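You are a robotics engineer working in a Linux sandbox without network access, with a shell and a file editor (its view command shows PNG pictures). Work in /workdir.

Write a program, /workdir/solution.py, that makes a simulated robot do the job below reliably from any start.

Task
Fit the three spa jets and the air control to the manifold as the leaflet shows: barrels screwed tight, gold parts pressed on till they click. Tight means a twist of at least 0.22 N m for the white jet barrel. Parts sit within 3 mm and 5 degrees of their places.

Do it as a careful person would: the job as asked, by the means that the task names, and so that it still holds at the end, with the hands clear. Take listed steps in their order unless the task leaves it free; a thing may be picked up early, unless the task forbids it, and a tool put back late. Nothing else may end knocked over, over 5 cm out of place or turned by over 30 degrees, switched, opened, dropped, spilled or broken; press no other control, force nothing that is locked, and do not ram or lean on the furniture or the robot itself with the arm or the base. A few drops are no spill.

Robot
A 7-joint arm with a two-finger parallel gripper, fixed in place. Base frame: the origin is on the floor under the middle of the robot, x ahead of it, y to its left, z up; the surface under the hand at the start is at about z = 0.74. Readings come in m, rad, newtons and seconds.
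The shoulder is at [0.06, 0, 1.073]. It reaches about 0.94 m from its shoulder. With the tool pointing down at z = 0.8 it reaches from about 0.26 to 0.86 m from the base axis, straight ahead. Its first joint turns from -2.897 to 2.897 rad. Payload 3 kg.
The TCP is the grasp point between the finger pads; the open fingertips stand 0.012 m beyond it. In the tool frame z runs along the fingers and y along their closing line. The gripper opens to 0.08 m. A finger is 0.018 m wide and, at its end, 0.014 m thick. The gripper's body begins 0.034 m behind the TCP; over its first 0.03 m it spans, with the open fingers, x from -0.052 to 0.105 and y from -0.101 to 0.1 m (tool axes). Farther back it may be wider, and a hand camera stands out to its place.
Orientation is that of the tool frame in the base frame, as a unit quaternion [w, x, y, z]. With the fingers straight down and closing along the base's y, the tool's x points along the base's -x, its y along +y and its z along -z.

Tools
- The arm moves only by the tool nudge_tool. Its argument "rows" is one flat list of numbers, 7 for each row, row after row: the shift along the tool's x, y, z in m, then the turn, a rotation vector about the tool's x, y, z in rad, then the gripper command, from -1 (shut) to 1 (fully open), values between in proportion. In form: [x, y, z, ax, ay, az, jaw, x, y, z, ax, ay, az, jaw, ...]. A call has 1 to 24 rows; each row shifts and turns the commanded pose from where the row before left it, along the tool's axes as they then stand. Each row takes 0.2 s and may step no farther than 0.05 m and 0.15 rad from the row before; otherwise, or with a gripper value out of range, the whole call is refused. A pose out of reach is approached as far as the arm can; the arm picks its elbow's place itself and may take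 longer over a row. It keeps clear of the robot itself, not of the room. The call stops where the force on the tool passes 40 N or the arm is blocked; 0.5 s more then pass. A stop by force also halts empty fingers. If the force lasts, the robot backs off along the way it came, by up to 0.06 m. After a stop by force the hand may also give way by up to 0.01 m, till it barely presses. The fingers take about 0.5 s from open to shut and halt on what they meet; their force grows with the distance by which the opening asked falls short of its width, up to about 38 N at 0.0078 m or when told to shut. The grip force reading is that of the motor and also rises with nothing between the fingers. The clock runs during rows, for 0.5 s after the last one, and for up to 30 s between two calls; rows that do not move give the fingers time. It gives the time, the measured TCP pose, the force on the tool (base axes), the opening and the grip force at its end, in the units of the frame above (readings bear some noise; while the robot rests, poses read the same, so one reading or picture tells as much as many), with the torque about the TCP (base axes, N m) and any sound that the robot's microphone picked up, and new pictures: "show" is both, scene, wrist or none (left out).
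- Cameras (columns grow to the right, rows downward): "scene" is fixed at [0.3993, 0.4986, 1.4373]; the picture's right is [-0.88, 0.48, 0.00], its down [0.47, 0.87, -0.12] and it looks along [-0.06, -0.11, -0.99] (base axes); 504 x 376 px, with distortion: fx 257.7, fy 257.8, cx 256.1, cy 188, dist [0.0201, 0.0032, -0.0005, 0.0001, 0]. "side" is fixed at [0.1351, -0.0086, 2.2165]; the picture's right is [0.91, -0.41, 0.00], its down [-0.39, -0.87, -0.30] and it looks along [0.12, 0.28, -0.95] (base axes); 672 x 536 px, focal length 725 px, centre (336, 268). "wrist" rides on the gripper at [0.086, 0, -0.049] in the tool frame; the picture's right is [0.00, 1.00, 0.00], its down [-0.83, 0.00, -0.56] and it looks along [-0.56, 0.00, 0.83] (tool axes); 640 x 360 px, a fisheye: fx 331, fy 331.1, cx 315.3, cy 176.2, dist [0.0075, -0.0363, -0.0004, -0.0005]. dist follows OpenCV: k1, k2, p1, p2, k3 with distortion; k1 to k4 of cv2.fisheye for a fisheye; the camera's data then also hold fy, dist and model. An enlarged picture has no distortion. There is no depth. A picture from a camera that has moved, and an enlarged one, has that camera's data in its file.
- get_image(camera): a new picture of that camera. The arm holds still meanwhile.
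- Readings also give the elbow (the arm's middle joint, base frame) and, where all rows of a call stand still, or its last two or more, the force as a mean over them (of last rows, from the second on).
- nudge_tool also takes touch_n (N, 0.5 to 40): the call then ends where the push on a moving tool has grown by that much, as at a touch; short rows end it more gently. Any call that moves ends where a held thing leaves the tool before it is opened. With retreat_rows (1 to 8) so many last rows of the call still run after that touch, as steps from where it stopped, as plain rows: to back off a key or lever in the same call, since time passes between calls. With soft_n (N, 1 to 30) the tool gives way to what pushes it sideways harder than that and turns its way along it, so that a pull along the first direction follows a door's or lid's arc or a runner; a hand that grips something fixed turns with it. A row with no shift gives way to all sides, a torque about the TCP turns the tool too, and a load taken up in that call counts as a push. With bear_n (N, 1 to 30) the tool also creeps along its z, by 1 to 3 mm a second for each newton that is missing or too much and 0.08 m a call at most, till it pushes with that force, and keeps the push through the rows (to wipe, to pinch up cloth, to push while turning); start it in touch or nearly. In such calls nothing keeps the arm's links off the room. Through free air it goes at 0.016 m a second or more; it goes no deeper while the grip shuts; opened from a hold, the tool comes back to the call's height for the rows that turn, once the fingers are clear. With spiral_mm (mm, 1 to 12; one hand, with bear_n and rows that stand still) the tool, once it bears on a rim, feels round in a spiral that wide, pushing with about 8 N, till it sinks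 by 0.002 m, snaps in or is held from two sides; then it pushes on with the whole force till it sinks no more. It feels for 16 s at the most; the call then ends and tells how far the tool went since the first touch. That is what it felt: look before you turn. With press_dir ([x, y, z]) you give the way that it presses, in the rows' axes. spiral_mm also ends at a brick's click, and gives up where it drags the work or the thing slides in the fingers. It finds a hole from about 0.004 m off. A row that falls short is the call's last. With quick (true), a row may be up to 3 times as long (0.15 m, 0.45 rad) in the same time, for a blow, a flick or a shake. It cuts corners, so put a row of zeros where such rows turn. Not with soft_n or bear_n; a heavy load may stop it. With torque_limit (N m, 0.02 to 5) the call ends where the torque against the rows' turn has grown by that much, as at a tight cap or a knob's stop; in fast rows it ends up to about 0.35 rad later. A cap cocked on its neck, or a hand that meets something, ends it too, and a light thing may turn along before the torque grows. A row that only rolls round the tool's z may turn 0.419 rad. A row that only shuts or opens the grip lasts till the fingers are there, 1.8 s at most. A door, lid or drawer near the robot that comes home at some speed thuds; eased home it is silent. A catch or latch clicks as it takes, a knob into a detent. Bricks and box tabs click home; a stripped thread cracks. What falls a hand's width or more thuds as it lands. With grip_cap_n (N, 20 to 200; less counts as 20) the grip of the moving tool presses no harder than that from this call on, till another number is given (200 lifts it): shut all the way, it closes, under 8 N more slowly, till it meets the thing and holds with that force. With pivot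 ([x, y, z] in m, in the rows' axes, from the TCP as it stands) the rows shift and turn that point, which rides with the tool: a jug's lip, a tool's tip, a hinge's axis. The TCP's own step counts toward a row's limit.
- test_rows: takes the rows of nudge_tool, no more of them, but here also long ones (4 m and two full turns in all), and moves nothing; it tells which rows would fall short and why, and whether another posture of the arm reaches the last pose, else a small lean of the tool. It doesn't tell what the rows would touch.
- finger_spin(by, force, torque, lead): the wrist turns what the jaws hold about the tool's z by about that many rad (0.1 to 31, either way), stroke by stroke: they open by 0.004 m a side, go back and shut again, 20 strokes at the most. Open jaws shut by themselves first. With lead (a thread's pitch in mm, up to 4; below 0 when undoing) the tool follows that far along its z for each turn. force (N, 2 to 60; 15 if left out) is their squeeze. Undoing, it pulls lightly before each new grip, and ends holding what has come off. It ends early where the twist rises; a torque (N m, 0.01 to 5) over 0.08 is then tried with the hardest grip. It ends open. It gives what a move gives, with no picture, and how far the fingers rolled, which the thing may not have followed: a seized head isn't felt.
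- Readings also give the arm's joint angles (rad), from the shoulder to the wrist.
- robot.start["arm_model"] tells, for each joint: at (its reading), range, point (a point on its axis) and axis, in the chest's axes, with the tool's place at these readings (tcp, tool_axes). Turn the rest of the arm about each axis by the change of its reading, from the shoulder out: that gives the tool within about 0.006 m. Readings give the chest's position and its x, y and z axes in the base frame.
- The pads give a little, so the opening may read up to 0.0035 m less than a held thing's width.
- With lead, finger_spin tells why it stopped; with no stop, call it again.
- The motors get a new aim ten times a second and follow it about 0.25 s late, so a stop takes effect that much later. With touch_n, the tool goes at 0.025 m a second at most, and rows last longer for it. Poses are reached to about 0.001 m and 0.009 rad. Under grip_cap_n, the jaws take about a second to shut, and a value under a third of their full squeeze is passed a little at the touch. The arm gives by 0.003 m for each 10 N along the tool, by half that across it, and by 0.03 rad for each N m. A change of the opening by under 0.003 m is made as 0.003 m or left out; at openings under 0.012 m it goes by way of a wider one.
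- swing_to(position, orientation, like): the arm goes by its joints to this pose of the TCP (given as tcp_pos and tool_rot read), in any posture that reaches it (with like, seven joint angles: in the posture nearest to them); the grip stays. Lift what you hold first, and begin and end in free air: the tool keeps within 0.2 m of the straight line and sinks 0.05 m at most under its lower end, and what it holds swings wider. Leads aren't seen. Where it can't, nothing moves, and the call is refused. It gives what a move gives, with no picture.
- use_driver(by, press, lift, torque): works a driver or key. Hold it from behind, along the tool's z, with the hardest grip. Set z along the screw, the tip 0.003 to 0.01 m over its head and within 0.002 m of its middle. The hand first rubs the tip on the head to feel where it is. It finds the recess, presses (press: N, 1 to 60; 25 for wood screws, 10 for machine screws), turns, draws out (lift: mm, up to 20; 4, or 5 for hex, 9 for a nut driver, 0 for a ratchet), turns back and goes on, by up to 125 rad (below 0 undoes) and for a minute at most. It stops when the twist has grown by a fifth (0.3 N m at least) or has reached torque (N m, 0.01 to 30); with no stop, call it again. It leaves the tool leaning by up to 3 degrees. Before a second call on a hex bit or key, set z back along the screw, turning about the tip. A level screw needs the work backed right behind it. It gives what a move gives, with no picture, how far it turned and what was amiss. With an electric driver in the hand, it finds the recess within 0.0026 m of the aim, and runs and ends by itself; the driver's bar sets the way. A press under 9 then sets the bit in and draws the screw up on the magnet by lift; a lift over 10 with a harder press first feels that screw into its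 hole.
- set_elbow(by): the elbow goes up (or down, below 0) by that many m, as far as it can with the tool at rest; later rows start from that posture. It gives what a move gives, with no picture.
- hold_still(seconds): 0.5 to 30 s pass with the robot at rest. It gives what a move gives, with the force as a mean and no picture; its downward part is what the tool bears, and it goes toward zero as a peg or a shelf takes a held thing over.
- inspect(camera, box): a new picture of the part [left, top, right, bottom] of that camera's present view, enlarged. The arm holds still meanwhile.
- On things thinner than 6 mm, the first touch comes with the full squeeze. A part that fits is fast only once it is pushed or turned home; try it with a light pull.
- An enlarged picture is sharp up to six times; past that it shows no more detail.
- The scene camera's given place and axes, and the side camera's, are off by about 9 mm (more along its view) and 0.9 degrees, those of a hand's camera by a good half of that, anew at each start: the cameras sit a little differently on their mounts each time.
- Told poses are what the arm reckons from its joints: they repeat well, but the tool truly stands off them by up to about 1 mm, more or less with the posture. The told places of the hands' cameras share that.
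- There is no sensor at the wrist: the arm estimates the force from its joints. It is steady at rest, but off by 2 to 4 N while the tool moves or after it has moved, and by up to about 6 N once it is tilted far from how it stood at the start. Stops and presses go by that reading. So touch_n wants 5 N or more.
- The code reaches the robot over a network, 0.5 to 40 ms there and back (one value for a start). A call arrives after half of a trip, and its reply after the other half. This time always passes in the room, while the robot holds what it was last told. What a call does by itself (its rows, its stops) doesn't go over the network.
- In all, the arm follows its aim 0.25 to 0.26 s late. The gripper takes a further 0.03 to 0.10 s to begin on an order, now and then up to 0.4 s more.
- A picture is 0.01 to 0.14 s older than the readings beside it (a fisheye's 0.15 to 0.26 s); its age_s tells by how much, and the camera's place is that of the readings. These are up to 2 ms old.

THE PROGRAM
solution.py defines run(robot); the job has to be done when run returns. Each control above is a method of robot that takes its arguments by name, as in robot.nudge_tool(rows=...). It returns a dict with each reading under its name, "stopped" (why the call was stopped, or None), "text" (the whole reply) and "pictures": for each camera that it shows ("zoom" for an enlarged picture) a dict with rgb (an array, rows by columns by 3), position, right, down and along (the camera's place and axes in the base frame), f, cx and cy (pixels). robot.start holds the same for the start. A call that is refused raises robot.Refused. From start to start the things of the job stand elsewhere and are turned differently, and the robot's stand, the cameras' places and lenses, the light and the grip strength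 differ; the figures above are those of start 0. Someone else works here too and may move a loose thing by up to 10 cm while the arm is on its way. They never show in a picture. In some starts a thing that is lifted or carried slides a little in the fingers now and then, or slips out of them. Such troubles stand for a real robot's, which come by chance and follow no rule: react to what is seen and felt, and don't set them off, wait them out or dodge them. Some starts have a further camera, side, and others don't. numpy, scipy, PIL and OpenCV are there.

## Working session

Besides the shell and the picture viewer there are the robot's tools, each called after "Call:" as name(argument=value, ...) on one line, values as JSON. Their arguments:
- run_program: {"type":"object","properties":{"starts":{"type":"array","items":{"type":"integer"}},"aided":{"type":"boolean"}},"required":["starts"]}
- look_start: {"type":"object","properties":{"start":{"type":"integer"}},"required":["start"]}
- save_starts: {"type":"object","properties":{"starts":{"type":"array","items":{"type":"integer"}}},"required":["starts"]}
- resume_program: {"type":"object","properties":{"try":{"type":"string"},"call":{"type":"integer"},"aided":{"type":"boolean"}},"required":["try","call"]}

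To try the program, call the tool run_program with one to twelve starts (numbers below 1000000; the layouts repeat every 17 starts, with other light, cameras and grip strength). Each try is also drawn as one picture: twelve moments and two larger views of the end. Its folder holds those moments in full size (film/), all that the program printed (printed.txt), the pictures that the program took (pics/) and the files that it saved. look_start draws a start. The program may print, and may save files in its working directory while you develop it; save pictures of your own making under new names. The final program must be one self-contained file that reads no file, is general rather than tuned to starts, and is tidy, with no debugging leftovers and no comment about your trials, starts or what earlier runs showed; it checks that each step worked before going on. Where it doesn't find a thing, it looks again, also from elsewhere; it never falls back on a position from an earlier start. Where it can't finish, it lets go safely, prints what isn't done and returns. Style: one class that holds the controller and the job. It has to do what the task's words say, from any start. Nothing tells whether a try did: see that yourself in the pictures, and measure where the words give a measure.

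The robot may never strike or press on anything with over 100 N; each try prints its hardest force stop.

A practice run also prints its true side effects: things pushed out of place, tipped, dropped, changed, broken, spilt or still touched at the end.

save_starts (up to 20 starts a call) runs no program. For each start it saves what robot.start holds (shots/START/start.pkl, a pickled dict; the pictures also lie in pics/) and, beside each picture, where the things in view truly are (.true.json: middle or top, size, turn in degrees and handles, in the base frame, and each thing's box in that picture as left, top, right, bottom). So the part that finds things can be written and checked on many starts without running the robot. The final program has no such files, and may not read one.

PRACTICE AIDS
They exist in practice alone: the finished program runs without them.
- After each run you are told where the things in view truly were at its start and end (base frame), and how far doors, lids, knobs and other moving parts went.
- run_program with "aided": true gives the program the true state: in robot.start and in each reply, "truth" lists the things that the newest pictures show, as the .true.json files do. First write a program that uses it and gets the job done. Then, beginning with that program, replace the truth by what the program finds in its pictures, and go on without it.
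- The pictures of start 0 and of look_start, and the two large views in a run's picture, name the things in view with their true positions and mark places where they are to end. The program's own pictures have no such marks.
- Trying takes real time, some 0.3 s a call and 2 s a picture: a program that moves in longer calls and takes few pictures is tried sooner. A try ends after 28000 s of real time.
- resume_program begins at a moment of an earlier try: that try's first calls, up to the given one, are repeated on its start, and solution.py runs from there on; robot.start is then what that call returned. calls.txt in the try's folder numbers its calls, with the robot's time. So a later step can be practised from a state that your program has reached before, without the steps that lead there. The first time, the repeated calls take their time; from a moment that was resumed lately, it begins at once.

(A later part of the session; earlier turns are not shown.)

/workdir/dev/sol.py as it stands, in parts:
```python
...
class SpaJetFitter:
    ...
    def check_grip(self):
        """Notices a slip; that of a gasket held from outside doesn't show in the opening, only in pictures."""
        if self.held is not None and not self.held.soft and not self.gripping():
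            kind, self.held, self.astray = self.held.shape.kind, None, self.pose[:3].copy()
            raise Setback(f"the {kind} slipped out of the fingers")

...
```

Call:
run_program(starts=[1,3,7,9,13,15], aided=true)

```text
start 1: the program crashed; ended at 858 s after 423 calls; force stops 0; side effects: none; picture: runs/063_start1/film.png
truly, at the start (base frame, m): black gasket middle [0.2, 0.467, 0.76], turned -53.0 degrees; blue nozzle middle [0.084, 0.524, 0.754], turned 55.0 degrees; silver ball spout middle [0.773, 0.064, 0.756], turned 147.0 degrees; black gasket middle [0.264, 0.515, 0.76], turned -53.0 degrees; blue nozzle middle [0.375, 0.273, 0.754], turned -33.0 degrees; silver ball spout middle [0.691, 0.05, 0.756], turned 85.0 degrees; black gasket middle [0.327, 0.563, 0.76], turned -53.0 degrees; blue nozzle middle [0.15, 0.654, 0.754], turned 88.0 degrees; silver ball spout middle [0.696, 0.254, 0.756], turned -73.0 degrees; red air spool middle [0.736, -0.109, 0.76], turned 164.0 degrees; white jet barrel middle [0.317, 0.35, 0.763], turned -107.0 degrees; gold face ring middle [0.562, 0.07, 0.752], turned 161.0 degrees; white jet barrel middle [0.477, 0.471, 0.763], turned -7.0 degrees; gold face ring middle [0.326, 0.224, 0.752], turned 155.0 degrees; white jet barrel middle [0.027, 0.637, 0.763], turned -173.0 degrees; gold face ring middle [0.608, 0.358, 0.752], turned 142.0 degrees
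truly, at the end (base frame, m): black gasket middle [0.2, 0.467, 0.76], turned -53.0 degrees; blue nozzle middle [0.084, 0.524, 0.754], turned 55.0 degrees; silver ball spout middle [0.773, 0.064, 0.756], turned 147.0 degrees; black gasket middle [0.264, 0.515, 0.76], turned -53.0 degrees; blue nozzle middle [0.156, 0.555, 0.754], turned -30.0 degrees; silver ball spout middle [0.695, 0.05, 0.756], turned 87.0 degrees; black gasket middle [0.327, 0.563, 0.76], turned -53.0 degrees; blue nozzle middle [0.15, 0.654, 0.754], turned 88.0 degrees; silver ball spout middle [0.697, 0.225, 0.756], turned -60.0 degrees; red air spool middle [0.787, -0.075, 0.76], turned -167.0 degrees; white jet barrel middle [0.212, 0.261, 0.774], turned -65.0 degrees; gold face ring middle [0.562, 0.07, 0.752], turned 161.0 degrees; white jet barrel middle [0.457, 0.556, 0.763], turned -7.0 degrees; gold face ring middle [0.606, -0.046, 0.752], turned 155.0 degrees; white jet barrel middle [0.027, 0.637, 0.763], turned -173.0 degrees; gold face ring middle [0.608, 0.358, 0.752], turned 142.0 degrees
Clearing the hand: the barrel clung to a finger.
Clearing the hand: the barrel clung to a finger.
Traceback (most recent call last):
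  File "solution.py", line 1996, in run
    raise RuntimeError('practice build, not the job')
RuntimeError: practice build, not the job

start 3: the program crashed; ended at 1121 s after 511 calls; force stops 0; side effects: none; picture: runs/063_start3/film.png
truly, at the start (base frame, m): black gasket middle [0.156, 0.683, 0.76], turned -77.0 degrees; blue nozzle middle [0.137, 0.803, 0.754], turned -143.0 degrees; silver ball spout middle [0.547, 0.113, 0.756], turned -139.0 degrees; black gasket middle [0.234, 0.702, 0.76], turned -77.0 degrees; blue nozzle middle [0.298, 0.52, 0.754], turned -1.0 degrees; silver ball spout middle [0.461, 0.221, 0.756], turned 134.0 degrees; black gasket middle [0.312, 0.72, 0.76], turned -77.0 degrees; blue nozzle middle [0.388, 0.434, 0.754], turned -125.0 degrees; silver ball spout middle [0.358, 0.393, 0.756], turned 122.0 degrees; red air spool middle [0.555, 0.283, 0.76], turned -117.0 degrees; white jet barrel middle [0.038, 0.753, 0.763], turned 163.0 degrees; gold face ring middle [0.727, 0.164, 0.752], turned -166.0 degrees; white jet barrel middle [0.07, 0.592, 0.763], turned -87.0 degrees; gold face ring middle [0.57, 0.513, 0.752], turned 173.0 degrees; white jet barrel middle [0.392, 0.656, 0.763], turned -40.0 degrees; gold face ring middle [0.737, 0.43, 0.752], turned -4.0 degrees
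truly, at the end (base frame, m): black gasket middle [0.156, 0.683, 0.76], turned -77.0 degrees; blue nozzle middle [0.137, 0.803, 0.754], turned -143.0 degrees; silver ball spout middle [0.547, 0.113, 0.756], turned -139.0 degrees; black gasket middle [0.234, 0.702, 0.76], turned -77.0 degrees; blue nozzle middle [0.181, 0.522, 0.754], turned -1.0 degrees; silver ball spout middle [0.461, 0.221, 0.756], turned 134.0 degrees; black gasket middle [0.312, 0.72, 0.76], turned -77.0 degrees; blue nozzle middle [0.684, 0.089, 0.754], turned -43.0 degrees; silver ball spout middle [0.781, 0.072, 0.756], turned 102.0 degrees; red air spool middle [0.721, 0.011, 0.76], turned 94.0 degrees; white jet barrel middle [0.038, 0.753, 0.763], turned 163.0 degrees; gold face ring middle [0.727, 0.164, 0.752], turned -166.0 degrees; white jet barrel middle [0.121, 0.582, 0.763], turned -77.0 degrees; gold face ring middle [0.661, 0.372, 0.752], turned 172.0 degrees; white jet barrel middle [0.601, 0.191, 0.763], turned -84.0 degrees; gold face ring middle [0.737, 0.43, 0.752], turned -4.0 degrees
Traceback (most recent call last):
  File "solution.py", line 1996, in run
    raise RuntimeError('practice build, not the job')
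RuntimeError: practice build, not the job

start 7: the program crashed; ended at 703 s after 414 calls; force stops 0; side effects: none; picture: runs/063_start7/film.png
truly, at the start (base frame, m): black gasket middle [0.575, -0.127, 0.76], turned -132.0 degrees; blue nozzle middle [0.36, -0.135, 0.754], turned 26.0 degrees; silver ball spout middle [0.259, -0.361, 0.756], turned -19.0 degrees; black gasket middle [0.635, -0.181, 0.76], turned -132.0 degrees; blue nozzle middle [0.505, -0.069, 0.754], turned -51.0 degrees; silver ball spout middle [0.451, -0.366, 0.756], turned -70.0 degrees; black gasket middle [0.694, -0.234, 0.76], turned -132.0 degrees; blue nozzle middle [0.538, -0.319, 0.754], turned 121.0 degrees; silver ball spout middle [0.35, -0.447, 0.756], turned 88.0 degrees; red air spool middle [0.079, -0.555, 0.76], turned -169.0 degrees; white jet barrel middle [0.411, -0.181, 0.763], turned 72.0 degrees; gold face ring middle [0.048, -0.486, 0.752], turned -146.0 degrees; white jet barrel middle [0.665, -0.039, 0.763], turned 10.0 degrees; gold face ring middle [0.176, -0.327, 0.752], turned 135.0 degrees; white jet barrel middle [0.849, -0.152, 0.763], turned 100.0 degrees; gold face ring middle [0.146, -0.698, 0.752], turned -162.0 degrees
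truly, at the end (base frame, m): black gasket middle [0.575, -0.127, 0.76], turned -132.0 degrees; blue nozzle middle [0.505, 0.015, 0.754], turned 26.0 degrees; silver ball spout middle [0.259, -0.361, 0.756], turned -19.0 degrees; black gasket middle [0.635, -0.181, 0.76], turned -132.0 degrees; blue nozzle middle [0.505, -0.069, 0.754], turned -51.0 degrees; silver ball spout middle [0.356, -0.555, 0.756], turned -70.0 degrees; black gasket middle [0.694, -0.234, 0.76], turned -132.0 degrees; blue nozzle middle [0.48, -0.341, 0.754], turned 79.0 degrees; silver ball spout middle [0.35, -0.447, 0.756], turned 88.0 degrees; red air spool middle [0.085, -0.555, 0.76], turned -170.0 degrees; white jet barrel middle [0.412, -0.072, 0.763], turned -50.0 degrees; gold face ring middle [0.025, -0.465, 0.752], turned -146.0 degrees; white jet barrel middle [0.665, -0.039, 0.763], turned 10.0 degrees; gold face ring middle [0.309, -0.286, 0.752], turned -82.0 degrees; white jet barrel middle [0.849, -0.152, 0.763], turned 100.0 degrees; gold face ring middle [0.146, -0.698, 0.752], turned -162.0 degrees
Traceback (most recent call last):
  File "solution.py", line 1996, in run
    raise RuntimeError('practice build, not the job')
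RuntimeError: practice build, not the job

start 9: the program crashed; ended at 789 s after 427 calls; force stops 0; side effects: none; picture: runs/063_start9/film.png
truly, at the start (base frame, m): black gasket middle [0.171, 0.558, 0.76], turned -60.0 degrees; blue nozzle middle [0.122, 0.481, 0.754], turned 61.0 degrees; silver ball spout middle [0.299, 0.233, 0.756], turned -104.0 degrees; black gasket middle [0.24, 0.599, 0.76], turned -60.0 degrees; blue nozzle middle [0.224, 0.285, 0.754], turned 9.0 degrees; silver ball spout middle [0.744, 0.037, 0.756], turned -155.0 degrees; black gasket middle [0.31, 0.639, 0.76], turned -60.0 degrees; blue nozzle middle [0.47, 0.424, 0.754], turned 17.0 degrees; silver ball spout middle [0.569, 0.29, 0.756], turned 61.0 degrees; red air spool middle [0.423, 0.081, 0.76], turned -93.0 degrees; white jet barrel middle [0.152, 0.339, 0.763], turned -108.0 degrees; gold face ring middle [0.62, 0.014, 0.752], turned 62.0 degrees; white jet barrel middle [0.02, 0.635, 0.763], turned 137.0 degrees; gold face ring middle [0.624, 0.181, 0.752], turned 22.0 degrees; white jet barrel middle [0.281, 0.812, 0.763], turned 137.0 degrees; gold face ring middle [0.446, 0.19, 0.752], turned -173.0 degrees
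truly, at the end (base frame, m): black gasket middle [0.171, 0.558, 0.76], turned -60.0 degrees; blue nozzle middle [0.122, 0.481, 0.754], turned 61.0 degrees; silver ball spout middle [0.686, -0.065, 0.756], turned -47.0 degrees; black gasket middle [0.24, 0.599, 0.76], turned -60.0 degrees; blue nozzle middle [0.202, 0.306, 0.754], turned -9.0 degrees; silver ball spout middle [0.744, 0.037, 0.756], turned -155.0 degrees; black gasket middle [0.31, 0.639, 0.76], turned -60.0 degrees; blue nozzle middle [0.775, 0.115, 0.754], turned 120.0 degrees; silver ball spout middle [0.569, 0.29, 0.756], turned 61.0 degrees; red air spool middle [0.416, 0.145, 0.76], turned -93.0 degrees; white jet barrel middle [-0.095, 0.655, 0.763], turned -142.0 degrees; gold face ring middle [0.62, 0.014, 0.752], turned 62.0 degrees; white jet barrel middle [0.213, 0.72, 0.763], turned 138.0 degrees; gold face ring middle [0.624, 0.181, 0.752], turned 22.0 degrees; white jet barrel middle [0.281, 0.812, 0.763], turned 137.0 degrees; gold face ring middle [0.506, 0.145, 0.752], turned 148.0 degrees
Traceback (most recent call last):
  File "solution.py", line 1996, in run
    raise RuntimeError('practice build, not the job')
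RuntimeError: practice build, not the job

start 13: the program crashed; ended at 575 s after 301 calls; force stops 0; side effects: none; picture: runs/063_start13/film.png
truly, at the start (base frame, m): black gasket middle [0.313, 0.488, 0.76], turned -40.0 degrees; blue nozzle middle [0.363, 0.213, 0.754], turned 20.0 degrees; silver ball spout middle [0.697, 0.263, 0.756], turned 101.0 degrees; black gasket middle [0.364, 0.549, 0.76], turned -40.0 degrees; blue nozzle middle [0.326, 0.282, 0.754], turned 156.0 degrees; silver ball spout middle [0.695, 0.336, 0.756], turned -80.0 degrees; black gasket middle [0.416, 0.61, 0.76], turned -40.0 degrees; blue nozzle middle [0.197, 0.534, 0.754], turned 139.0 degrees; silver ball spout middle [0.774, 0.065, 0.756], turned 160.0 degrees; red air spool middle [0.491, 0.13, 0.76], turned 37.0 degrees; white jet barrel middle [0.222, 0.627, 0.763], turned 161.0 degrees; gold face ring middle [0.814, 0.361, 0.752], turned -97.0 degrees; white jet barrel middle [0.152, 0.694, 0.763], turned -116.0 degrees; gold face ring middle [0.604, 0.035, 0.752], turned -169.0 degrees; white jet barrel middle [0.258, 0.354, 0.763], turned 137.0 degrees; gold face ring middle [0.828, 0.113, 0.752], turned -17.0 degrees
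truly, at the end (base frame, m): black gasket middle [0.313, 0.488, 0.76], turned -40.0 degrees; blue nozzle middle [0.673, 0.141, 0.754], turned 20.0 degrees; silver ball spout middle [0.697, 0.263, 0.756], turned 101.0 degrees; black gasket middle [0.364, 0.549, 0.76], turned -40.0 degrees; blue nozzle middle [0.326, 0.282, 0.754], turned 156.0 degrees; silver ball spout middle [0.672, -0.04, 0.756], turned -13.0 degrees; black gasket middle [0.416, 0.61, 0.76], turned -40.0 degrees; blue nozzle middle [0.197, 0.534, 0.754], turned 139.0 degrees; silver ball spout middle [0.774, 0.065, 0.756], turned 160.0 degrees; red air spool middle [0.522, 0.109, 0.76], turned 36.0 degrees; white jet barrel middle [0.222, 0.627, 0.763], turned 161.0 degrees; gold face ring middle [0.761, 0.2, 0.752], turned -70.0 degrees; white jet barrel middle [0.152, 0.694, 0.763], turned -116.0 degrees; gold face ring middle [0.604, 0.035, 0.752], turned -169.0 degrees; white jet barrel middle [0.252, 0.379, 0.763], turned -114.0 degrees; gold face ring middle [0.828, 0.113, 0.752], turned -17.0 degrees
Traceback (most recent call last):
  File "solution.py", line 1996, in run
    raise RuntimeError('practice build, not the job')
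RuntimeError: practice build, not the job

start 15: the program crashed; ended at 645 s after 332 calls; force stops 0; side effects: none; picture: runs/063_start15/film.png
truly, at the start (base frame, m): black gasket middle [0.214, 0.606, 0.76], turned -58.0 degrees; blue nozzle middle [0.463, 0.461, 0.754], turned -4.0 degrees; silver ball spout middle [0.344, 0.401, 0.756], turned 147.0 degrees; black gasket middle [0.282, 0.648, 0.76], turned -58.0 degrees; blue nozzle middle [0.132, 0.683, 0.754], turned -11.0 degrees; silver ball spout middle [0.489, 0.544, 0.756], turned 2.0 degrees; black gasket middle [0.35, 0.69, 0.76], turned -58.0 degrees; blue nozzle middle [0.235, 0.452, 0.754], turned -117.0 degrees; silver ball spout middle [0.867, 0.24, 0.756], turned 52.0 degrees; red air spool middle [0.685, -0.013, 0.76], turned -101.0 degrees; white jet barrel middle [0.161, 0.752, 0.763], turned 145.0 degrees; gold face ring middle [0.443, 0.2, 0.752], turned -31.0 degrees; white jet barrel middle [0.041, 0.747, 0.763], turned 57.0 degrees; gold face ring middle [0.603, 0.355, 0.752], turned 79.0 degrees; white jet barrel middle [0.053, 0.623, 0.763], turned -95.0 degrees; gold face ring middle [0.789, 0.263, 0.752], turned -111.0 degrees
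truly, at the end (base frame, m): black gasket middle [0.214, 0.606, 0.76], turned -58.0 degrees; blue nozzle middle [0.604, 0.295, 0.754], turned -43.0 degrees; silver ball spout middle [0.339, 0.441, 0.818], turned -180.0 degrees; black gasket middle [0.282, 0.648, 0.76], turned -58.0 degrees; blue nozzle middle [0.132, 0.683, 0.754], turned -11.0 degrees; silver ball spout middle [0.661, 0.331, 0.756], turned 2.0 degrees; black gasket middle [0.35, 0.69, 0.76], turned -58.0 degrees; blue nozzle middle [0.235, 0.452, 0.754], turned -117.0 degrees; silver ball spout middle [0.867, 0.24, 0.756], turned 52.0 degrees; red air spool middle [0.572, 0.121, 0.76], turned 143.0 degrees; white jet barrel middle [0.161, 0.752, 0.763], turned 145.0 degrees; gold face ring middle [0.452, 0.181, 0.752], turned -30.0 degrees; white jet barrel middle [0.041, 0.747, 0.763], turned 57.0 degrees; gold face ring middle [0.554, 0.416, 0.752], turned 159.0 degrees; white jet barrel middle [0.117, 0.537, 0.763], turned -88.0 degrees; gold face ring middle [0.789, 0.263, 0.752], turned -111.0 degrees
Traceback (most recent call last):
  File "solution.py", line 1996, in run
    raise RuntimeError('practice build, not the job')
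RuntimeError: practice build, not the job
```

```bash
cd /workdir; for s in 1 3 7 9 13 15; do echo "--- $s"; grep -E "OK|FAILED|SETBACK|REJECTED|Traceback|Error" runs/063_start$s/log.txt | sed -E 's/ t=[0-9]+//; s/slipped out of the fingers/slip/; s/SETBACK the/!/' | cut -c1-70 | tr '\n' ';'; echo; done; echo; awk '/===== barrel 3/{f=1} f' runs/063_start1/log.txt | sed -E 's/ d \[[^]]*\]//; s/ t=[0-9]+//' | cut -c1-150 | tail -60
```

```text
--- 1
#33 ! barrel slip;#40 REJECTED barrel False [260.5 369.4 763.2] true-off [ 2.5 -0.4 -0.2;#116 OK barrel 1;#120 ! nozzle is no longer where it was;#124 REJECTED nozzle True [374.2 273.1 754.8] true-off [-73.2  50.9  -;#134 ! nozzle slip;#154 OK nozzle 1;#164 ! ring slip;#184 OK ring 2;#218 ! barrel slip;#238 OK barrel 2;#248 ! spout slip;#269 OK spout 3;#279 ! spool slip;#318 OK spool 0;#342 ! barrel clung to a finger;#350 ! barrel clung to a finger;#358 ! barrel clung to a finger;#366 ! barrel clung to a finger;#374 ! barrel clung to a finger;#382 ! barrel clung to a finger;#390 ! barrel clung to a finger;#398 ! barrel clung to a finger;#398 FAILED barrel 3 attempts;
--- 3
#33 ! barrel slip;#57 REJECTED barrel False [569.7 191.4 764. ] true-off [-23.7 -13.4  -;#136 OK barrel 1;#147 ! nozzle slip;#186 REJECTED nozzle False [630.3  71.8 754.4] true-off [-1.3  5.2 -0.;#262 OK nozzle 1;#272 ! ring slip;#292 OK ring 2;#305 ! barrel slip;#326 OK barrel 2;#336 ! spout slip;#418 OK spout 3;#428 ! spool slip;#468 OK spool 0;#482 ! barrel slip;#502 ! barrel clung to a finger;#510 OK barrel 3;
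--- 7
#32 ! barrel slip;#53 OK barrel 1;#63 ! nozzle slip;#77 ! spout is no longer where it was;#115 OK nozzle 1;#125 ! ring slip;#145 OK ring 2;#169 ! barrel clung to a finger;#177 ! barrel clung to a finger;#185 ! barrel clung to a finger;#193 ! barrel clung to a finger;#201 ! barrel clung to a finger;#209 ! barrel clung to a finger;#217 ! barrel clung to a finger;#225 ! barrel clung to a finger;#225 FAILED barrel 2 attempts;#247 ! barrel clung to a finger;#258 ! barrel clung to a finger;#269 ! barrel clung to a finger;#280 ! barrel clung to a finger;#291 OK spout 3;#301 ! spool slip;#323 OK spool 0;#341 ! barrel clung to a finger;#349 ! barrel clung to a finger;#357 ! barrel clung to a finger;#365 ! barrel clung to a finger;#373 ! barrel clung to a finger;#381 ! barrel clung to a finger;#389 ! barrel clung to a finger;#397 ! barrel clung to a finger;#397 FAILED barrel 3 attempts;
--- 9
#33 ! barrel slip;#88 OK barrel 1;#98 ! nozzle slip;#155 OK nozzle 1;#165 ! ring slip;#187 OK ring 2;#211 ! barrel clung to a finger;#219 ! barrel clung to a finger;#227 ! barrel clung to a finger;#235 ! barrel clung to a finger;#243 ! barrel clung to a finger;#251 ! barrel clung to a finger;#259 ! barrel clung to a finger;#267 OK barrel 2;#271 REJECTED spout True [299.1 233.  757. ] true-off [ 38.9 -63.   -1;#281 ! spout slip;#338 OK spout 3;#350 ! spool slip;#370 OK spool 0;#394 ! barrel clung to a finger;#402 ! barrel clung to a finger;#410 ! barrel clung to a finger;#418 ! barrel clung to a finger;#426 OK barrel 3;
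--- 13
#33 ! barrel slip;#71 OK barrel 1;#81 ! nozzle slip;#101 OK nozzle 1;#105 ! ring is no longer where it was;#115 ! ring slip;#135 OK ring 2;#148 ! barrel slip;#168 OK barrel 2;#178 ! spout slip;#237 OK spout 3;#247 ! spool slip;#267 OK spool 0;#280 ! barrel slip;#300 OK barrel 3;
--- 15
#33 ! barrel slip;#53 OK barrel 1;#64 ! nozzle slip;#85 OK nozzle 1;#96 ! ring slip;#166 OK ring 2;#179 ! barrel slip;#199 OK barrel 2;#209 ! spout slip;#231 OK spout 3;#241 ! spool slip;#280 OK spool 0;#293 ! barrel slip;#331 OK barrel 3;

#318 ===== barrel 3
#320 things - [('barrel?', [217, 344, 765])] + [('barrel', [216, 351, 763])]
#323 loose barrel s=0.91 ax [  0.1 169. ] true-off [-0.2  0.4 -1.1] tilt 0
#325 up barrel s=0.93 ax [-0. -0.] true-off [ 0.2  0.2 -1.1] tilt 0
#325 take barrel [215.8 350.8 741.3] s=0.91 square yaw 2.53 pitch 0.00 room 23
#328 held [ 0.1  0.  27.7] w=44.1
#330 DROP barrel 7/12 along 141 ahead 35 foot over table 102
#333 hand barrel s=0.89 ax [-0.  -2.7] true-off [-0.2  0.  -1.4] tilt 3
#336 hand barrel s=0.88 ax [ 0.1 -0. ] true-off [-0.3  0.6 -1.7] tilt 3
   #338 nudge_tool {'touch_n': 8} ['stopped in row 3: TOUCH'] F [2.0, 0.1, -1.8] z 769.1
#342 SETBACK the barrel clung to a finger
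#344 hand barrel s=0.89 ax [ 0.  -0.1] true-off [-0.2  0.4 -1.8] tilt 3
   #346 nudge_tool {'touch_n': 8} ['stopped in row 3: TOUCH'] F [2.1, -0.7, -1.7] z 769.0
#350 SETBACK the barrel clung to a finger
#352 hand barrel s=0.89 ax [0.  0.1] true-off [ 0.5  0.7 -1. ] tilt 3
   #354 nudge_tool {'touch_n': 8} ['stopped in row 3: TOUCH'] F [1.4, -1.2, 0.5] z 769.0
#358 SETBACK the barrel clung to a finger
#360 hand barrel s=0.89 ax [-0.1  0.2] true-off [-0.1 -0.1 -1.1] tilt 3
   #362 nudge_tool {'touch_n': 8} ['stopped in row 3: TOUCH'] F [0.1, -1.1, 0.1] z 769.0
#366 SETBACK the barrel clung to a finger
#368 hand barrel s=0.89 ax [ 0.1 -0. ] true-off [ 0.  -0.  -1.6] tilt 3
   #370 nudge_tool {'touch_n': 8} ['stopped in row 3: TOUCH'] F [-0.1, -0.9, -0.8] z 769.2
#374 SETBACK the barrel clung to a finger
#376 hand barrel s=0.88 ax [ 0.1 -0.1] true-off [-0.1 -0.5 -1.1] tilt 3
   #378 nudge_tool {'touch_n': 8} ['stopped in row 3: TOUCH'] F [-0.1, -1.1, -1.0] z 768.8
#382 SETBACK the barrel clung to a finger
#384 hand barrel s=0.89 ax [-0.   0.3] true-off [ 0.4 -0.4 -1.7] tilt 2
   #386 nudge_tool {'touch_n': 8} ['stopped in row 3: TOUCH'] F [0.7, -0.5, 0.8] z 769.1
#390 SETBACK the barrel clung to a finger
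#392 hand barrel s=0.91 ax [0.1 0.3] true-off [ 0.3 -0.4 -1.9] tilt 2
   #394 nudge_tool {'touch_n': 8} ['stopped in row 3: TOUCH'] F [-0.1, 0.0, -1.1] z 769.3
#398 SETBACK the barrel clung to a finger
#398 FAILED barrel 3 attempts
#400 hand barrel s=0.91 ax [0.1 0.3] true-off [ 0.5  0.  -0.9] tilt 2
   #402 nudge_tool {'touch_n': 8} ['stopped in row 3: TOUCH'] F [0.2, 0.0, -1.5] z 769.0
#408 hand barrel s=0.89 ax [0.  0.1] true-off [-0.2  0.6 -1.9] tilt 2
   #410 nudge_tool {'touch_n': 8} ['stopped in row 3: TOUCH'] F [0.7, -0.3, -0.5] z 769.1
#416 hand barrel s=0.89 ax [0.1 0.9] true-off [ 0.5  0.1 -1.4] tilt 1
   #418 nudge_tool {'touch_n': 8} ['stopped in row 3: TOUCH'] F [-0.2, -1.4, -2.4] z 769.0
   #423 nudge_tool {} ['heard: thud'] F [1.3, 0.2, -0.2] z 848.1
#423 END
```

```bash
cd /workdir; ls dev | head -80; wc -l dev/sol.py dev/sol_v7.py dev/sol_v8.py dev/sol_v9.py; diff dev/sol_v8.py dev/sol_v9.py
```

```text
__pycache__
b1.py
b2.py
ba.npy
base.py
c1.py
cal.pkl
cal3.py
cal4.py
cal5.py
cal6.py
cal7.py
cal8.py
drop.py
drop2.py
drop3.py
e1.py
e2.py
e3.py
e4.py
e5.py
e5lib.py
e6.py
g1.py
g2.py
g3.py
g4.py
g5.py
k1.py
k2.py
lg.sh
mk.sh
mont.py
off.py
p1.py
p2.py
p2b.py
ph.py
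recal.py
recal2.py
sol.py
sol_half.py
sol_mid.py
sol_v1.py
sol_v2.py
sol_v3.py
sol_v4.py
sol_v5.py
sol_v6.py
sol_v7.py
sol_v8.py
sol_v9.py
st.pkl
st1.py
st2.py
st3.py
st4.py
st5.py
sum.py
t1.py
t10.py
t11.py
t12.py
t2.py
t20.py
t21.py
t22.py
t23.py
t3.log
t3.py
t4.py
t5.py
t6.py
t7.py
t8.py
t9.py
tail.py
v1.py
vz.py
x.py
  1768 dev/sol.py
  1759 dev/sol_v7.py
  1760 dev/sol_v8.py
  1768 dev/sol_v9.py
  7055 total
1192c1192,1193
<                     yield shape, centre - axis * shape.height / 2, axis, UP
---
>                     resting = self.underside(shape, axis) + (axis[2] - 1) * shape.height / 2
>                     yield shape, centre + (0 if leaning else resting) * UP - axis * shape.height / 2, axis, UP
1492,1495c1493,1500
<             self.set_opening(WALL_GRIP)
<             if self.gripping():
<                 self.held = held
<                 raise Setback("the gasket clung to a finger")
---
>             self.check_bare(held, WALL_GRIP)
> 
>     def check_bare(self, part, opening):
>         """Narrows the fingers to make sure that a released part hasn't come along on one of them."""
>         self.set_opening(opening)
>         if self.gripping():
>             self.held = part
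>             raise Setback(f"the {part.shape.kind} clung to a finger")
1564a1570,1572
>         if held.shape.kind != "gasket":
>             self.move(self.raised(self.pose, 0.05), speed=0.11)
>             self.check_bare(held, held.width - 0.005)
```

```bash
cd /workdir; sed -n 1,420p dev/sol.py
```

```text
"""Fits three spa jets and the air control to the manifold, guided by the wrist camera.

A pose is the array [x, y, z, yaw, pitch] of the TCP. At pitch 0 the fingers point down and the
wrist camera looks toward the yaw; a positive pitch raises the camera's side of the hand.
"""
from contextlib import suppress
from functools import partial
from itertools import product
from types import SimpleNamespace as Record

import cv2
import numpy as np
from scipy.optimize import least_squares
from scipy.spatial.transform import Rotation

MM = 0.001
UP = np.array([0.0, 0.0, 1.0])

# Half sections in mm, as (radius, height over the foot, 1 where the edge shows as a crease).
SECTIONS = {
    "port": [(10.5, 0, 0), (15.05, 0, 1), (15.05, 18.6, 0), (14.1, 20.1, 1), (11.5, 20.1, 1),
             (10.5, 19.1, 1)],
    "gasket": [(15.5, 0, 0), (23, 0, 0), (23, 4, 1), (15.5, 4, 1)],
    "nozzle": [(4, 0, 1), (9.3, 0, 1), (10, 0.7, 0), (10, 11.7, 0), (13.5, 11.7, 0),
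               (13.5, 14.7, 1), (7.5, 16.2, 0), (7.25, 28.8, 1), (4, 28.8, 1)],
    "barrel": [(16.7, 0, 1), (20.9, 0, 1), (22.5, 2.1, 0), (22.5, 33.5, 0), (22.1, 35.4, 1),
               (19.1, 35.4, 0), (19.1, 44.6, 0), (18.1, 45.7, 1), (11.5, 45.7, 0), (10.5, 44.6, 1),
               (10.5, 33.7, 0), (15.5, 33.7, 0), (15.5, 1.6, 1)],
    "spout": [(5.45, 0, 1), (8.8, 0, 1), (10, 1.2, 0), (10, 7, 0), (13.1, 8.1, 0), (14, 14.6, 0),
              (12.6, 19, 0), (7.5, 25.1, 0), (7.5, 33.1, 1), (5.45, 33.1, 1)],
    "ring": [(20.5, 0, 1), (28.6, 0, 1), (28.6, 13, 0), (26.1, 21.6, 1), (13.2, 25.4, 1),
             (13.3, 22.2, 0), (19.5, 10, 0)],
    "spool": [(0, 0, 0), (9.3, 0, 1), (10, 0.8, 0), (10, 15.5, 0), (14, 15.5, 0), (14, 27.2, 1),
              (4, 27.2, 0), (4, 39, 0), (3, 40, 1), (0, 40, 0)],
    "cap": [(4.5, 0, 1), (18, 0, 1), (20.1, 2.5, 0), (20.1, 14.5, 0), (17.1, 22, 1), (0, 23, 0),
            (0, 13, 0), (4.5, 13, 0)],
}
# Per part: its colour, then in mm: the width gripped, the TCP's height over the foot in that
# grip, the height of the widest place, and the foot's height over the plate when it is home.
PARTS = {
    "gasket": ("black", 46, 3, 2, 0),
    "nozzle": ("blue", 15, 29.5, 13, 8.2),
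    "barrel": ("pale", 45, 28, 22, 4),
    "spout": ("pale", 15, 37.5, 14.6, 42),
    "ring": ("gold", 57, 14.5, 7, 40),
    "spool": ("red", 28, 29.5, 21, 4.6),
    "cap": ("gold", 40, 15, 8, 32),
}
JETS, AIR = (1, 2, 3), 0
STEPS = [(kind, port) for kind in ("gasket", "nozzle", "barrel", "spout", "ring") for port in JETS]
STEPS += [("spool", AIR), ("cap", AIR)]

TABLE_GUESS = 0.74
PLATE_HEIGHT, PLATE_HALF, PORT_PITCH = 0.062, (0.168, 0.046), 0.082
# The manifold's plate, pipe, tabs and legs: (way along, half length, half width, top, bottom).
MANIFOLD = [(0, *PLATE_HALF, PLATE_HEIGHT, 0.057), (0, 0.15, 0.018, 0.057, 0.008), (0, 0.198, 0.014, 0.008, 0),
            (-0.157, 0.008, 0.039, 0.057, 0), (0.157, 0.008, 0.039, 0.057, 0)]
STRIP_HEIGHT, PEG_HEIGHT, PEG_PITCH = 0.008, 0.018, 0.08
LEAFLET_HALF, LEAFLET_DEPTH, LEAFLET_HEIGHT, LEAFLET_LEAN = 0.213, 0.195, 0.29, 0.577
THREAD_PITCH, THREAD_TRAVEL, TIGHT = 2.0, 0.006, 0.32
# The opening at which the pads about touch a gasket from outside, and the least grip force that tells a touch.
LIGHT_GRIP, TOUCH_FORCE = 0.0457, 0.3
# A gasket's width when squashed from outside, and the opening that squashes it.
GASKET_SQUASHED, SQUASH_GRIP = 0.022, 0.0125
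# Its wall's width between flat pads, the opening that holds it lightly, and that grip's way off its middle.
WALL_WIDTH, WALL_GRIP, WALL_OFFSET = 0.0104, 0.006, 0.0178
# The share of a part's edges that must show: upright on the table, in any attitude, and in the fingers or on a port.
SURE, STUDIED, SEATED = 0.55, 0.5, 0.62
ATTEMPTS = 12
# How freely a part may shift (m) along and turn (rad) about three axes to meet a picture's edges.
UPRIGHT = (0.01, 0.01, 1e-5, 1e-5, 1e-5, 1e-5)
STANDING = (0.01, 0.01, 0.001, 1e-5, 1e-5, 1e-5)
LOOSE = (0.01, 0.01, 0.005, 0.2, 0.2, 0.2)
IN_HAND = (0.002, 0.0005, 0.004, 0.01, 0.1, 1e-5)
BENT_IN_HAND = (0.002, 0.001, 0.004, 0.08, 0.1, 1e-5)
ON_PORT = (0.0007, 0.0007, 0.01, 0.03, 0.03, 1e-5)
FITTING_LEAN, SETTING_PITCH = 0.42, (-0.5, 0.88)

# The hand in tool axes, as boxes (x0, x1, y0, y1, z0, z1) in mm; a finger's y is from its pad.
FINGER = [(-9, 9, 0, 14, -2, 12), (-10, 10, 0, 20, -12, -2), (-11, 11, 0, 26, -34, -12)]
BODY = [(-21, 21, -101, 101, -45, -34), (-30, 30, -101, 101, -100, -45),
        (-52, -30, -32, 32, -81, -45), (30, 73, -14, 14, -83, -58), (73, 108, -14, 14, -83, -50),
        (-48, 48, -48, 48, -230, -100)]
SHOULDER = np.array([0.06, 0.0, 1.073])
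UPPER_ARM, FOREARM, FOREARM_KINK = 0.3266, 0.3928, 0.2116
# Limits for the wrist's way from the shoulder, the last joint's angle and the TCP's way from the base axis.
ARM_SPAN, ROLL_RANGE, NEAREST = (0.23, 0.712), (-3.4, 1.8), 0.29
VIEW_LIMIT = 0.3
# The log of the brightness, against the white plate's, under which a thing counts as black.
BLACK = -0.75


class Setback(Exception):
    """An attempt went wrong in a way that a new attempt may mend."""


class Unfinished(Exception):
    """The job can't go on."""


class SpaJetFitter:
    """The controller and the job."""

    def __init__(self, robot):
        self.robot = robot
        self.heard = ""
        self.take_reading(robot.start)
        self.aim = self.pose[:3], self.rot
        self.opening = 0.08
        self.held = None
        wrist = robot.start["pictures"]["wrist"]
        axes = np.array([wrist["right"], wrist["down"], wrist["along"]]).T
        self.lens = Record(axes=self.rot.T @ axes, f=wrist["f"], size=wrist["rgb"].shape[1::-1],
                           centre=np.array([wrist["cx"], wrist["cy"]]))
        self.mount = np.r_[(wrist["position"] - self.pose[:3]) @ axes, 0, 0, 0]
        self.finger, self.body = self.box_points(FINGER), self.box_points(BODY)
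        self.ball = self.unit(np.array(list(product((-1.0, 0, 1), (-1, 0, 1), (-1, 0)))))
        self.shapes = {kind: self.make_shape(kind) for kind in SECTIONS}
        self.table = TABLE_GUESS
        self.heading = 0.0
        self.ports = self.leaflet = self.strip = self.table_edge = None
        self.table_hue = self.white_hue = None
        self.things, self.fitted = [], []
        self.astray = None  # where a part was last felt before it went its own way
        self.focus = None  # round where the next part is looked for
        self.looks = None  # the looks still to be taken in the search for a part
        self.phantoms = []  # the places where a close look showed no part
        self.snags = []  # the places of parts that gave trouble in this step
        self.bumps = []  # the poses that the arm couldn't get to in this step
        self.upset = set()  # the kinds of which a part may not be upright

    # ---------------------------------------------------------------- geometry

    @staticmethod
    def unit(vector):
        return vector / (np.linalg.norm(vector, axis=-1, keepdims=True) + 1e-12)

    @staticmethod
    def level(angle):
        """The horizontal unit vector at this heading."""
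        return np.array([np.cos(angle), np.sin(angle), 0.0])

    @staticmethod
    def orient(yaw, pitch):
        c, s, cp, sp = np.cos(yaw), np.sin(yaw), np.cos(pitch), np.sin(pitch)
        return np.array([[-c * cp, -s, -c * sp], [-s * cp, c, -s * sp], [sp, 0, -cp]])

    @staticmethod
    def wrap(angle, near):
        """The same angle, counted within half a turn of another."""
        return near + (angle - near + np.pi) % (2 * np.pi) - np.pi

    @staticmethod
    def azimuth(point):
        return np.arctan2(point[1], point[0] - SHOULDER[0])

    @staticmethod
    def box_points(boxes):
        """Points spread over the faces of these boxes."""
        clouds = []
        for box in boxes:
            low, high = np.array(box[::2]), np.array(box[1::2])
            step = 10 if high[2] > -60 else 24
            ticks = [np.linspace(a, b, int(np.ceil((b - a) / step)) + 1) for a, b in zip(low, high)]
            cloud = np.array(list(product(*ticks)))
            clouds.append(cloud[((cloud == low) | (cloud == high)).any(1)])
        return np.vstack(clouds) * MM

    def frame(self, axis):
        """Three rows of a frame whose last row is this axis."""
        side = self.unit(np.cross(np.eye(3)[np.abs(axis).argmin()], axis))
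        return np.array([side, np.cross(axis, side), axis])

    @staticmethod
    def raster(layers):
        """A map, in cells of 0.1 mm, of the inside of sections given as (kind, lift in m)."""
        solid = np.zeros((850, 400), np.uint8)
        for kind, lift in layers:
            section = np.array(SECTIONS[kind])[:, :2] + [0, 5 + lift / MM]
            cv2.fillPoly(solid, [np.round(section * 10).astype(np.int32)], 1)
        solid[[0, -1]] = 0
        return cv2.erode(solid, np.ones((5, 5), np.uint8))

    @staticmethod
    def within(solid, points):
        """Which points, given from the foot of an upright section, lie inside its map."""
        row, column = points[..., 2] * 1e4 + 50.5, np.hypot(points[..., 0], points[..., 1]) * 1e4 + 0.5
        return solid[np.clip(row.astype(int), 0, len(solid) - 1), np.minimum(column.astype(int), 399)] > 0

    def make_shape(self, kind):
        section = np.array(SECTIONS[kind], float)
        shape = Record(kind=kind, section=section[:, :2] * MM, crease=section[:, 2] > 0,
                       solid=self.raster([(kind, 0)]))
        shape.radius, shape.height = shape.section.max(0)
        shape.tipping = np.arctan2(shape.section[shape.section[:, 1] == 0, 0].max(), 0.48 * shape.height)
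        if kind in PARTS:
            shape.colour = PARTS[kind][0]
            shape.width, shape.grip, shape.waist, shape.seat = np.array(PARTS[kind][1:]) * MM
        return shape

    @staticmethod
    def underside(shape, axis):
        """How far a part with this axis reaches below the middle of its foot."""
        radius, height = shape.section.T
        return np.max(radius * np.hypot(*axis[:2]) - height * axis[2])

    def skin(self, shape, foot, axis):
        """Points on a part, in circles through the corners of its section."""
        turn = np.linspace(0, 2 * np.pi, 24, endpoint=False)
        circles = [np.c_[r * np.cos(turn), r * np.sin(turn), np.full(24, z)] for r, z in shape.section]
        return foot + np.vstack(circles) @ self.frame(axis)

    def rest_tilts(self, shape):
        """The tilts at which a part can lie still on a level surface."""
        both = np.vstack([shape.section, shape.section * [-1, 1]]).astype(np.float32)
        hull = cv2.convexHull(both)[:, 0]
        sides = np.roll(hull, -1, 0) - hull
        middle = np.array([0, 0.48 * shape.height])
        share = ((middle - hull) * sides).sum(1) / (sides ** 2).sum(1)
        tilts = np.abs(np.arctan2(sides[:, 1], sides[:, 0]))
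        long = np.linalg.norm(sides, axis=1) > 3.5 * MM
        return np.unique(np.round(tilts[long & (np.abs(share - 0.5) < 1.0)], 3))

    def manifold_point(self, along, ahead=0.0, height=0.0):
        """A point by its way toward the jets' end, toward the labels' side and over the table."""
        middle = np.r_[self.ports.mean(0)[:2], self.table + height]
        return middle + along * self.level(self.heading) + ahead * self.level(self.heading + np.pi / 2)

    # ---------------------------------------------------------------- clearance

    def stack_blocks(self):
        """The ports and what is fitted to them, as blocks.

        A block is a rounded upright box: (x, y, heading, half length, half width, rounding, top, bottom).
        """
        plate = self.ports[0, 2]
        return [(*self.ports[port, :2], 0, 0, 0, shape.radius, plate + seat + shape.height, plate)
                for port in range(4) for shape, seat in self.stack(port)]

    def manifold_blocks(self):
        return [(*self.manifold_point(along)[:2], self.heading, length, width, 0, self.table + top, self.table + bottom)
                for along, length, width, top, bottom in MANIFOLD]

    def strip_blocks(self):
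        """The gaskets' strip and its pegs."""
        if self.strip is None:
            return []
        middle, heading = self.strip
        pegs = [(*peg[:2], 0, 0, 0, radius, peg[2] + top, 0)
                for peg in self.pegs() for radius, top in ((0.018, 0), (0.0145, 0.005))]
        return [(*middle[:2], heading, 0.112, 0.032, 0, self.table + STRIP_HEIGHT, 0)] + pegs

    def leaflet_blocks(self):
        """The leaning leaflet and its stand, as a flight of steps."""
        if self.leaflet is None:
            return []
        foot, heading = self.leaflet
        heights = np.linspace(0, LEAFLET_HEIGHT, 16)
        blocks = []
        for low, high in zip(heights, heights[1:]):
            front = low * LEAFLET_LEAN
            middle = foot + (front + LEAFLET_DEPTH) / 2 * self.level(heading - np.pi / 2)
            blocks.append((*middle[:2], heading, LEAFLET_HALF, (LEAFLET_DEPTH - front) / 2, 0.006,
                           self.table + high, self.table))
        return blocks

    def obstacles(self, without=()):
        """All that the hand must keep off; until the table is mapped, all below the leaflet's top."""
        if self.table_edge is None:
            return np.array([(0, 0, 0, 2, 2, 0, self.table + LEAFLET_HEIGHT, 0)])
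        blocks = self.stack_blocks() + self.manifold_blocks() + self.strip_blocks() + self.leaflet_blocks()
        blocks += [self.block(thing) for thing in self.things if all(thing is not other for other in without)]
        return np.array(blocks)

    def block(self, thing):
        """The block that holds a loose part."""
        shape = thing.shape
        spread = shape.radius if thing.sure and thing.axis[2] > 0.99 else (
            np.hypot(shape.radius, shape.height / 2) + (0 if thing.sure else 0.004))
        return *self.middle(thing)[:2], 0, 0, 0, spread, thing.foot[2] + self.underside(shape, -thing.axis), 0

    @staticmethod
    def middle(thing):
        return thing.foot + thing.axis * thing.shape.height / 2

    @staticmethod
    def gaps(points, blocks):
        """The horizontal distance from each point to each block, below 0 inside it."""
        dx, dy = points[:, :1] - blocks[:, 0], points[:, 1:2] - blocks[:, 1]
        c, s = np.cos(blocks[:, 2]), np.sin(blocks[:, 2])
        beyond = np.abs([dx * c + dy * s, dy * c - dx * s]) - blocks.T[3:5, None]
        return np.hypot(*np.maximum(beyond, 0)) + np.minimum(beyond.max(0), 0) - blocks[:, 5]

    def beneath(self, point, blocks):
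        """Which blocks stand under a point or round it."""
        return (self.gaps(point[None], blocks)[0] <= 0) & (blocks[:, 7] < point[2])

    def in_manifold(self, points):
        """Which points lie inside the manifold or a part that is fitted to it."""
        blocks, heights = np.array(self.manifold_blocks()), points[:, 2:]
        inside = ((self.gaps(points, blocks) <= 0) & (heights < blocks[:, 6] - MM) & (heights > blocks[:, 7])).any(1)
        for port, place in enumerate(self.ports):
            inside |= self.within(self.raster([(shape.kind, seat) for shape, seat in self.stack(port)]), points - place)
        return inside

    def wrist(self, pose):
        """Where the arm's wrist joint stands for this pose."""
        along = self.orient(*pose[3:])[:, 2]
        inward = -self.level(self.azimuth(pose))
        return pose[:3] - 0.207 * along + 0.088 * self.unit(inward - along * (inward @ along))

    def posture(self, pose):
        """With the elbow up: the arm's span, the last joint's angle, and whether the tilt would wind the arm up."""
        wrist, along = self.wrist(pose), self.orient(*pose[3:])[:, 2]
        span, azimuth = np.linalg.norm(wrist - SHOULDER), self.azimuth(wrist)
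        corner = np.arccos(np.clip((FOREARM ** 2 + span ** 2 - UPPER_ARM ** 2) / (2 * FOREARM * span), -1, 1))
        slope = np.arcsin((wrist - SHOULDER)[2] / span) - corner - FOREARM_KINK
        bend = slope - np.arctan2(along[2], along @ self.level(azimuth))
        twist = np.arctan2(along @ self.level(azimuth - np.pi / 2), np.sin(max(bend, 0.2)))
        return span, azimuth - pose[3] + twist * np.cos(bend), abs(pose[4]) > 0.13 and (bend < 0.2 or abs(twist) > 1.05)

    def reachable(self, pose):
        span, roll, _ = self.posture(pose)
        return (ARM_SPAN[0] < span < ARM_SPAN[1] and ROLL_RANGE[0] < roll < ROLL_RANGE[1] and np.hypot(*pose[:2]) > NEAREST
                and not any((np.abs(pose - bump) < [0.05, 0.05, 0.03, 0.4, 0.2]).all() for bump in self.bumps))

    def handy(self, pose):
        return self.reachable(pose) and not self.posture(pose)[2]

    def within_reach(self, pose):
        """The pose, tilted less, drawn in or pushed out as far as the arm needs."""
        for _ in range(8):
            span, _, twisted = self.posture(pose)
            outward = max(NEAREST - np.hypot(*pose[:2]), ARM_SPAN[0] - span, -0.005) + 0.005
            outward -= 1.2 * max(span - ARM_SPAN[1], 0)
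            if abs(outward) < MM and not twisted:
                break
            pose = pose + np.r_[outward * self.level(self.azimuth(pose)), 0, -0.25 * pose[4] * twisted]
        return pose

    def hand(self, pose, opening):
        """Points on the hand, the wrist and the forearm, which bulges to its left, at this pose."""
        finger, rot, wrist = self.finger + [0, opening / 2, 0], self.orient(*pose[3:]), self.wrist(pose)
        left = self.level(self.azimuth(wrist) + np.pi / 2)
        bulge = wrist + 0.07 * self.unit(left - rot[:, 2] * (left @ rot[:, 2]))
        arm = [radius * self.ball + end + share * (SHOULDER - wrist)
               for end, radius in ((wrist, 0.068), (bulge, 0.06)) for share in (0, 0.1, 0.2, 0.3)]
        return np.vstack([np.vstack([finger, finger * [1, -1, 1], self.body]) @ rot.T + pose[:3], *arm])

    def clearance(self, pose, opening, blocks):
        """The hand's least distance from the blocks; room overhead counts threefold."""
        points = self.hand(pose, opening)
        if min(points[:, 2].min(), points[2 * len(self.finger):, 2].min() - 0.004) < self.table + 0.5 * MM:
            return -1.0
        blocks = blocks[self.gaps(points[::7], blocks).min(0) < 0.12]
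        points = points[points[:, 2] < blocks[:, 6].max(initial=0) + 0.02]
        over = np.maximum(3 * (points[:, 2:] - blocks[:, 6]), blocks[:, 7] - points[:, 2:])
        return np.maximum(self.gaps(points, blocks), over).min(initial=0.06)

    def safe_height(self, pose, blocks, margin):
        """The least TCP height at this place that keeps the hand and its load clear."""
        points = self.hand(pose, self.opening)
        if self.held is not None:
            rot, held = self.orient(*pose[3:]), self.held
            points = np.vstack([points, self.skin(held.shape, pose[:3] + rot @ held.foot, rot @ held.axis)])
        blocks = blocks[self.gaps(points[::7], blocks).min(0) < 0.12]
        tops = np.where(self.gaps(points, blocks) < margin, blocks[:, 6], 0).max(1, initial=self.table)
        return pose[2] + (tops - points[:, 2]).max() + margin

    # ---------------------------------------------------------------- motion

    def take_reading(self, reply):
        w, x, y, z = reply["tool_rot"]
        self.rot = Rotation.from_quat([x, y, z, w]).as_matrix()
        position = np.array(reply["tcp_pos"])
        yaw = self.wrap(np.arctan2(-self.rot[0, 1], self.rot[1, 1]),
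                        self.azimuth(position) - reply["joint angles"][6])
        self.pose = np.r_[position, yaw, np.arctan2(self.rot[2, 0], -self.rot[2, 2])]
        self.width, self.squeeze = reply["grip_width"], reply["gripper_force"]
        self.wound_up = abs(reply["joint angles"][2]) > 1.9 or "out of reach" in reply["text"]
        self.heard += " ".join(line for line in reply["text"].splitlines() if line.startswith("heard"))
        return reply

    def rows(self, legs, speed):
        """The rows that lead from the commanded pose along each leg, a pose or a chain of poses."""
        (position, rot), jaw = self.aim, self.jaw()
        last = np.r_[position, self.pose[3:]]
        skew = Rotation.from_matrix(rot.T @ self.orient(*last[3:])).as_rotvec()
        count = int(np.linalg.norm(skew) / 0.13 + 0.88)
        rows = [[0, 0, 0, *skew / count, jaw] for _ in range(count)]
        rot = self.orient(*last[3:]) if count else rot
        for leg in legs:
            chain = np.vstack([last, leg])
            steps = np.diff(chain, axis=0)
            ticks = np.r_[0, np.cumsum(np.maximum(np.linalg.norm(steps[:, :3], axis=1) / (0.2 * speed),
                                                  np.linalg.norm(steps[:, 3:], axis=1) / 0.13) + 1e-9)]
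            for tick in np.linspace(0, ticks[-1], int(ticks[-1]) + 2)[1:]:
                last = np.array([np.interp(tick, ticks, column) for column in chain.T])
                turned = self.orient(*last[3:])
                rows.append([*(last[:3] - position) @ rot, *Rotation.from_matrix(rot.T @ turned).as_rotvec(), jaw])
                position, rot = last[:3], turned
        return rows

    def send(self, rows, **options):
        """Runs rows; tells why they were stopped, if they were."""
        for first in range(0, len(rows), 24):
            reply = self.take_reading(
                self.robot.nudge_tool(rows=np.ravel(rows[first:first + 24]).tolist(), **options))
            if reply["stopped"] or "short" in reply["text"]:
                self.aim = self.pose[:3], self.rot
                stopped = reply["stopped"] or "a row fell short"
                if "left the tool" in stopped:
                    self.take_reading(self.robot.hold_still(seconds=0.5))
                self.check_grip()
                return stopped
            self.check_grip()
        return None

    def gripping(self):
        """Whether something keeps the fingers from closing as far as they were told."""
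```

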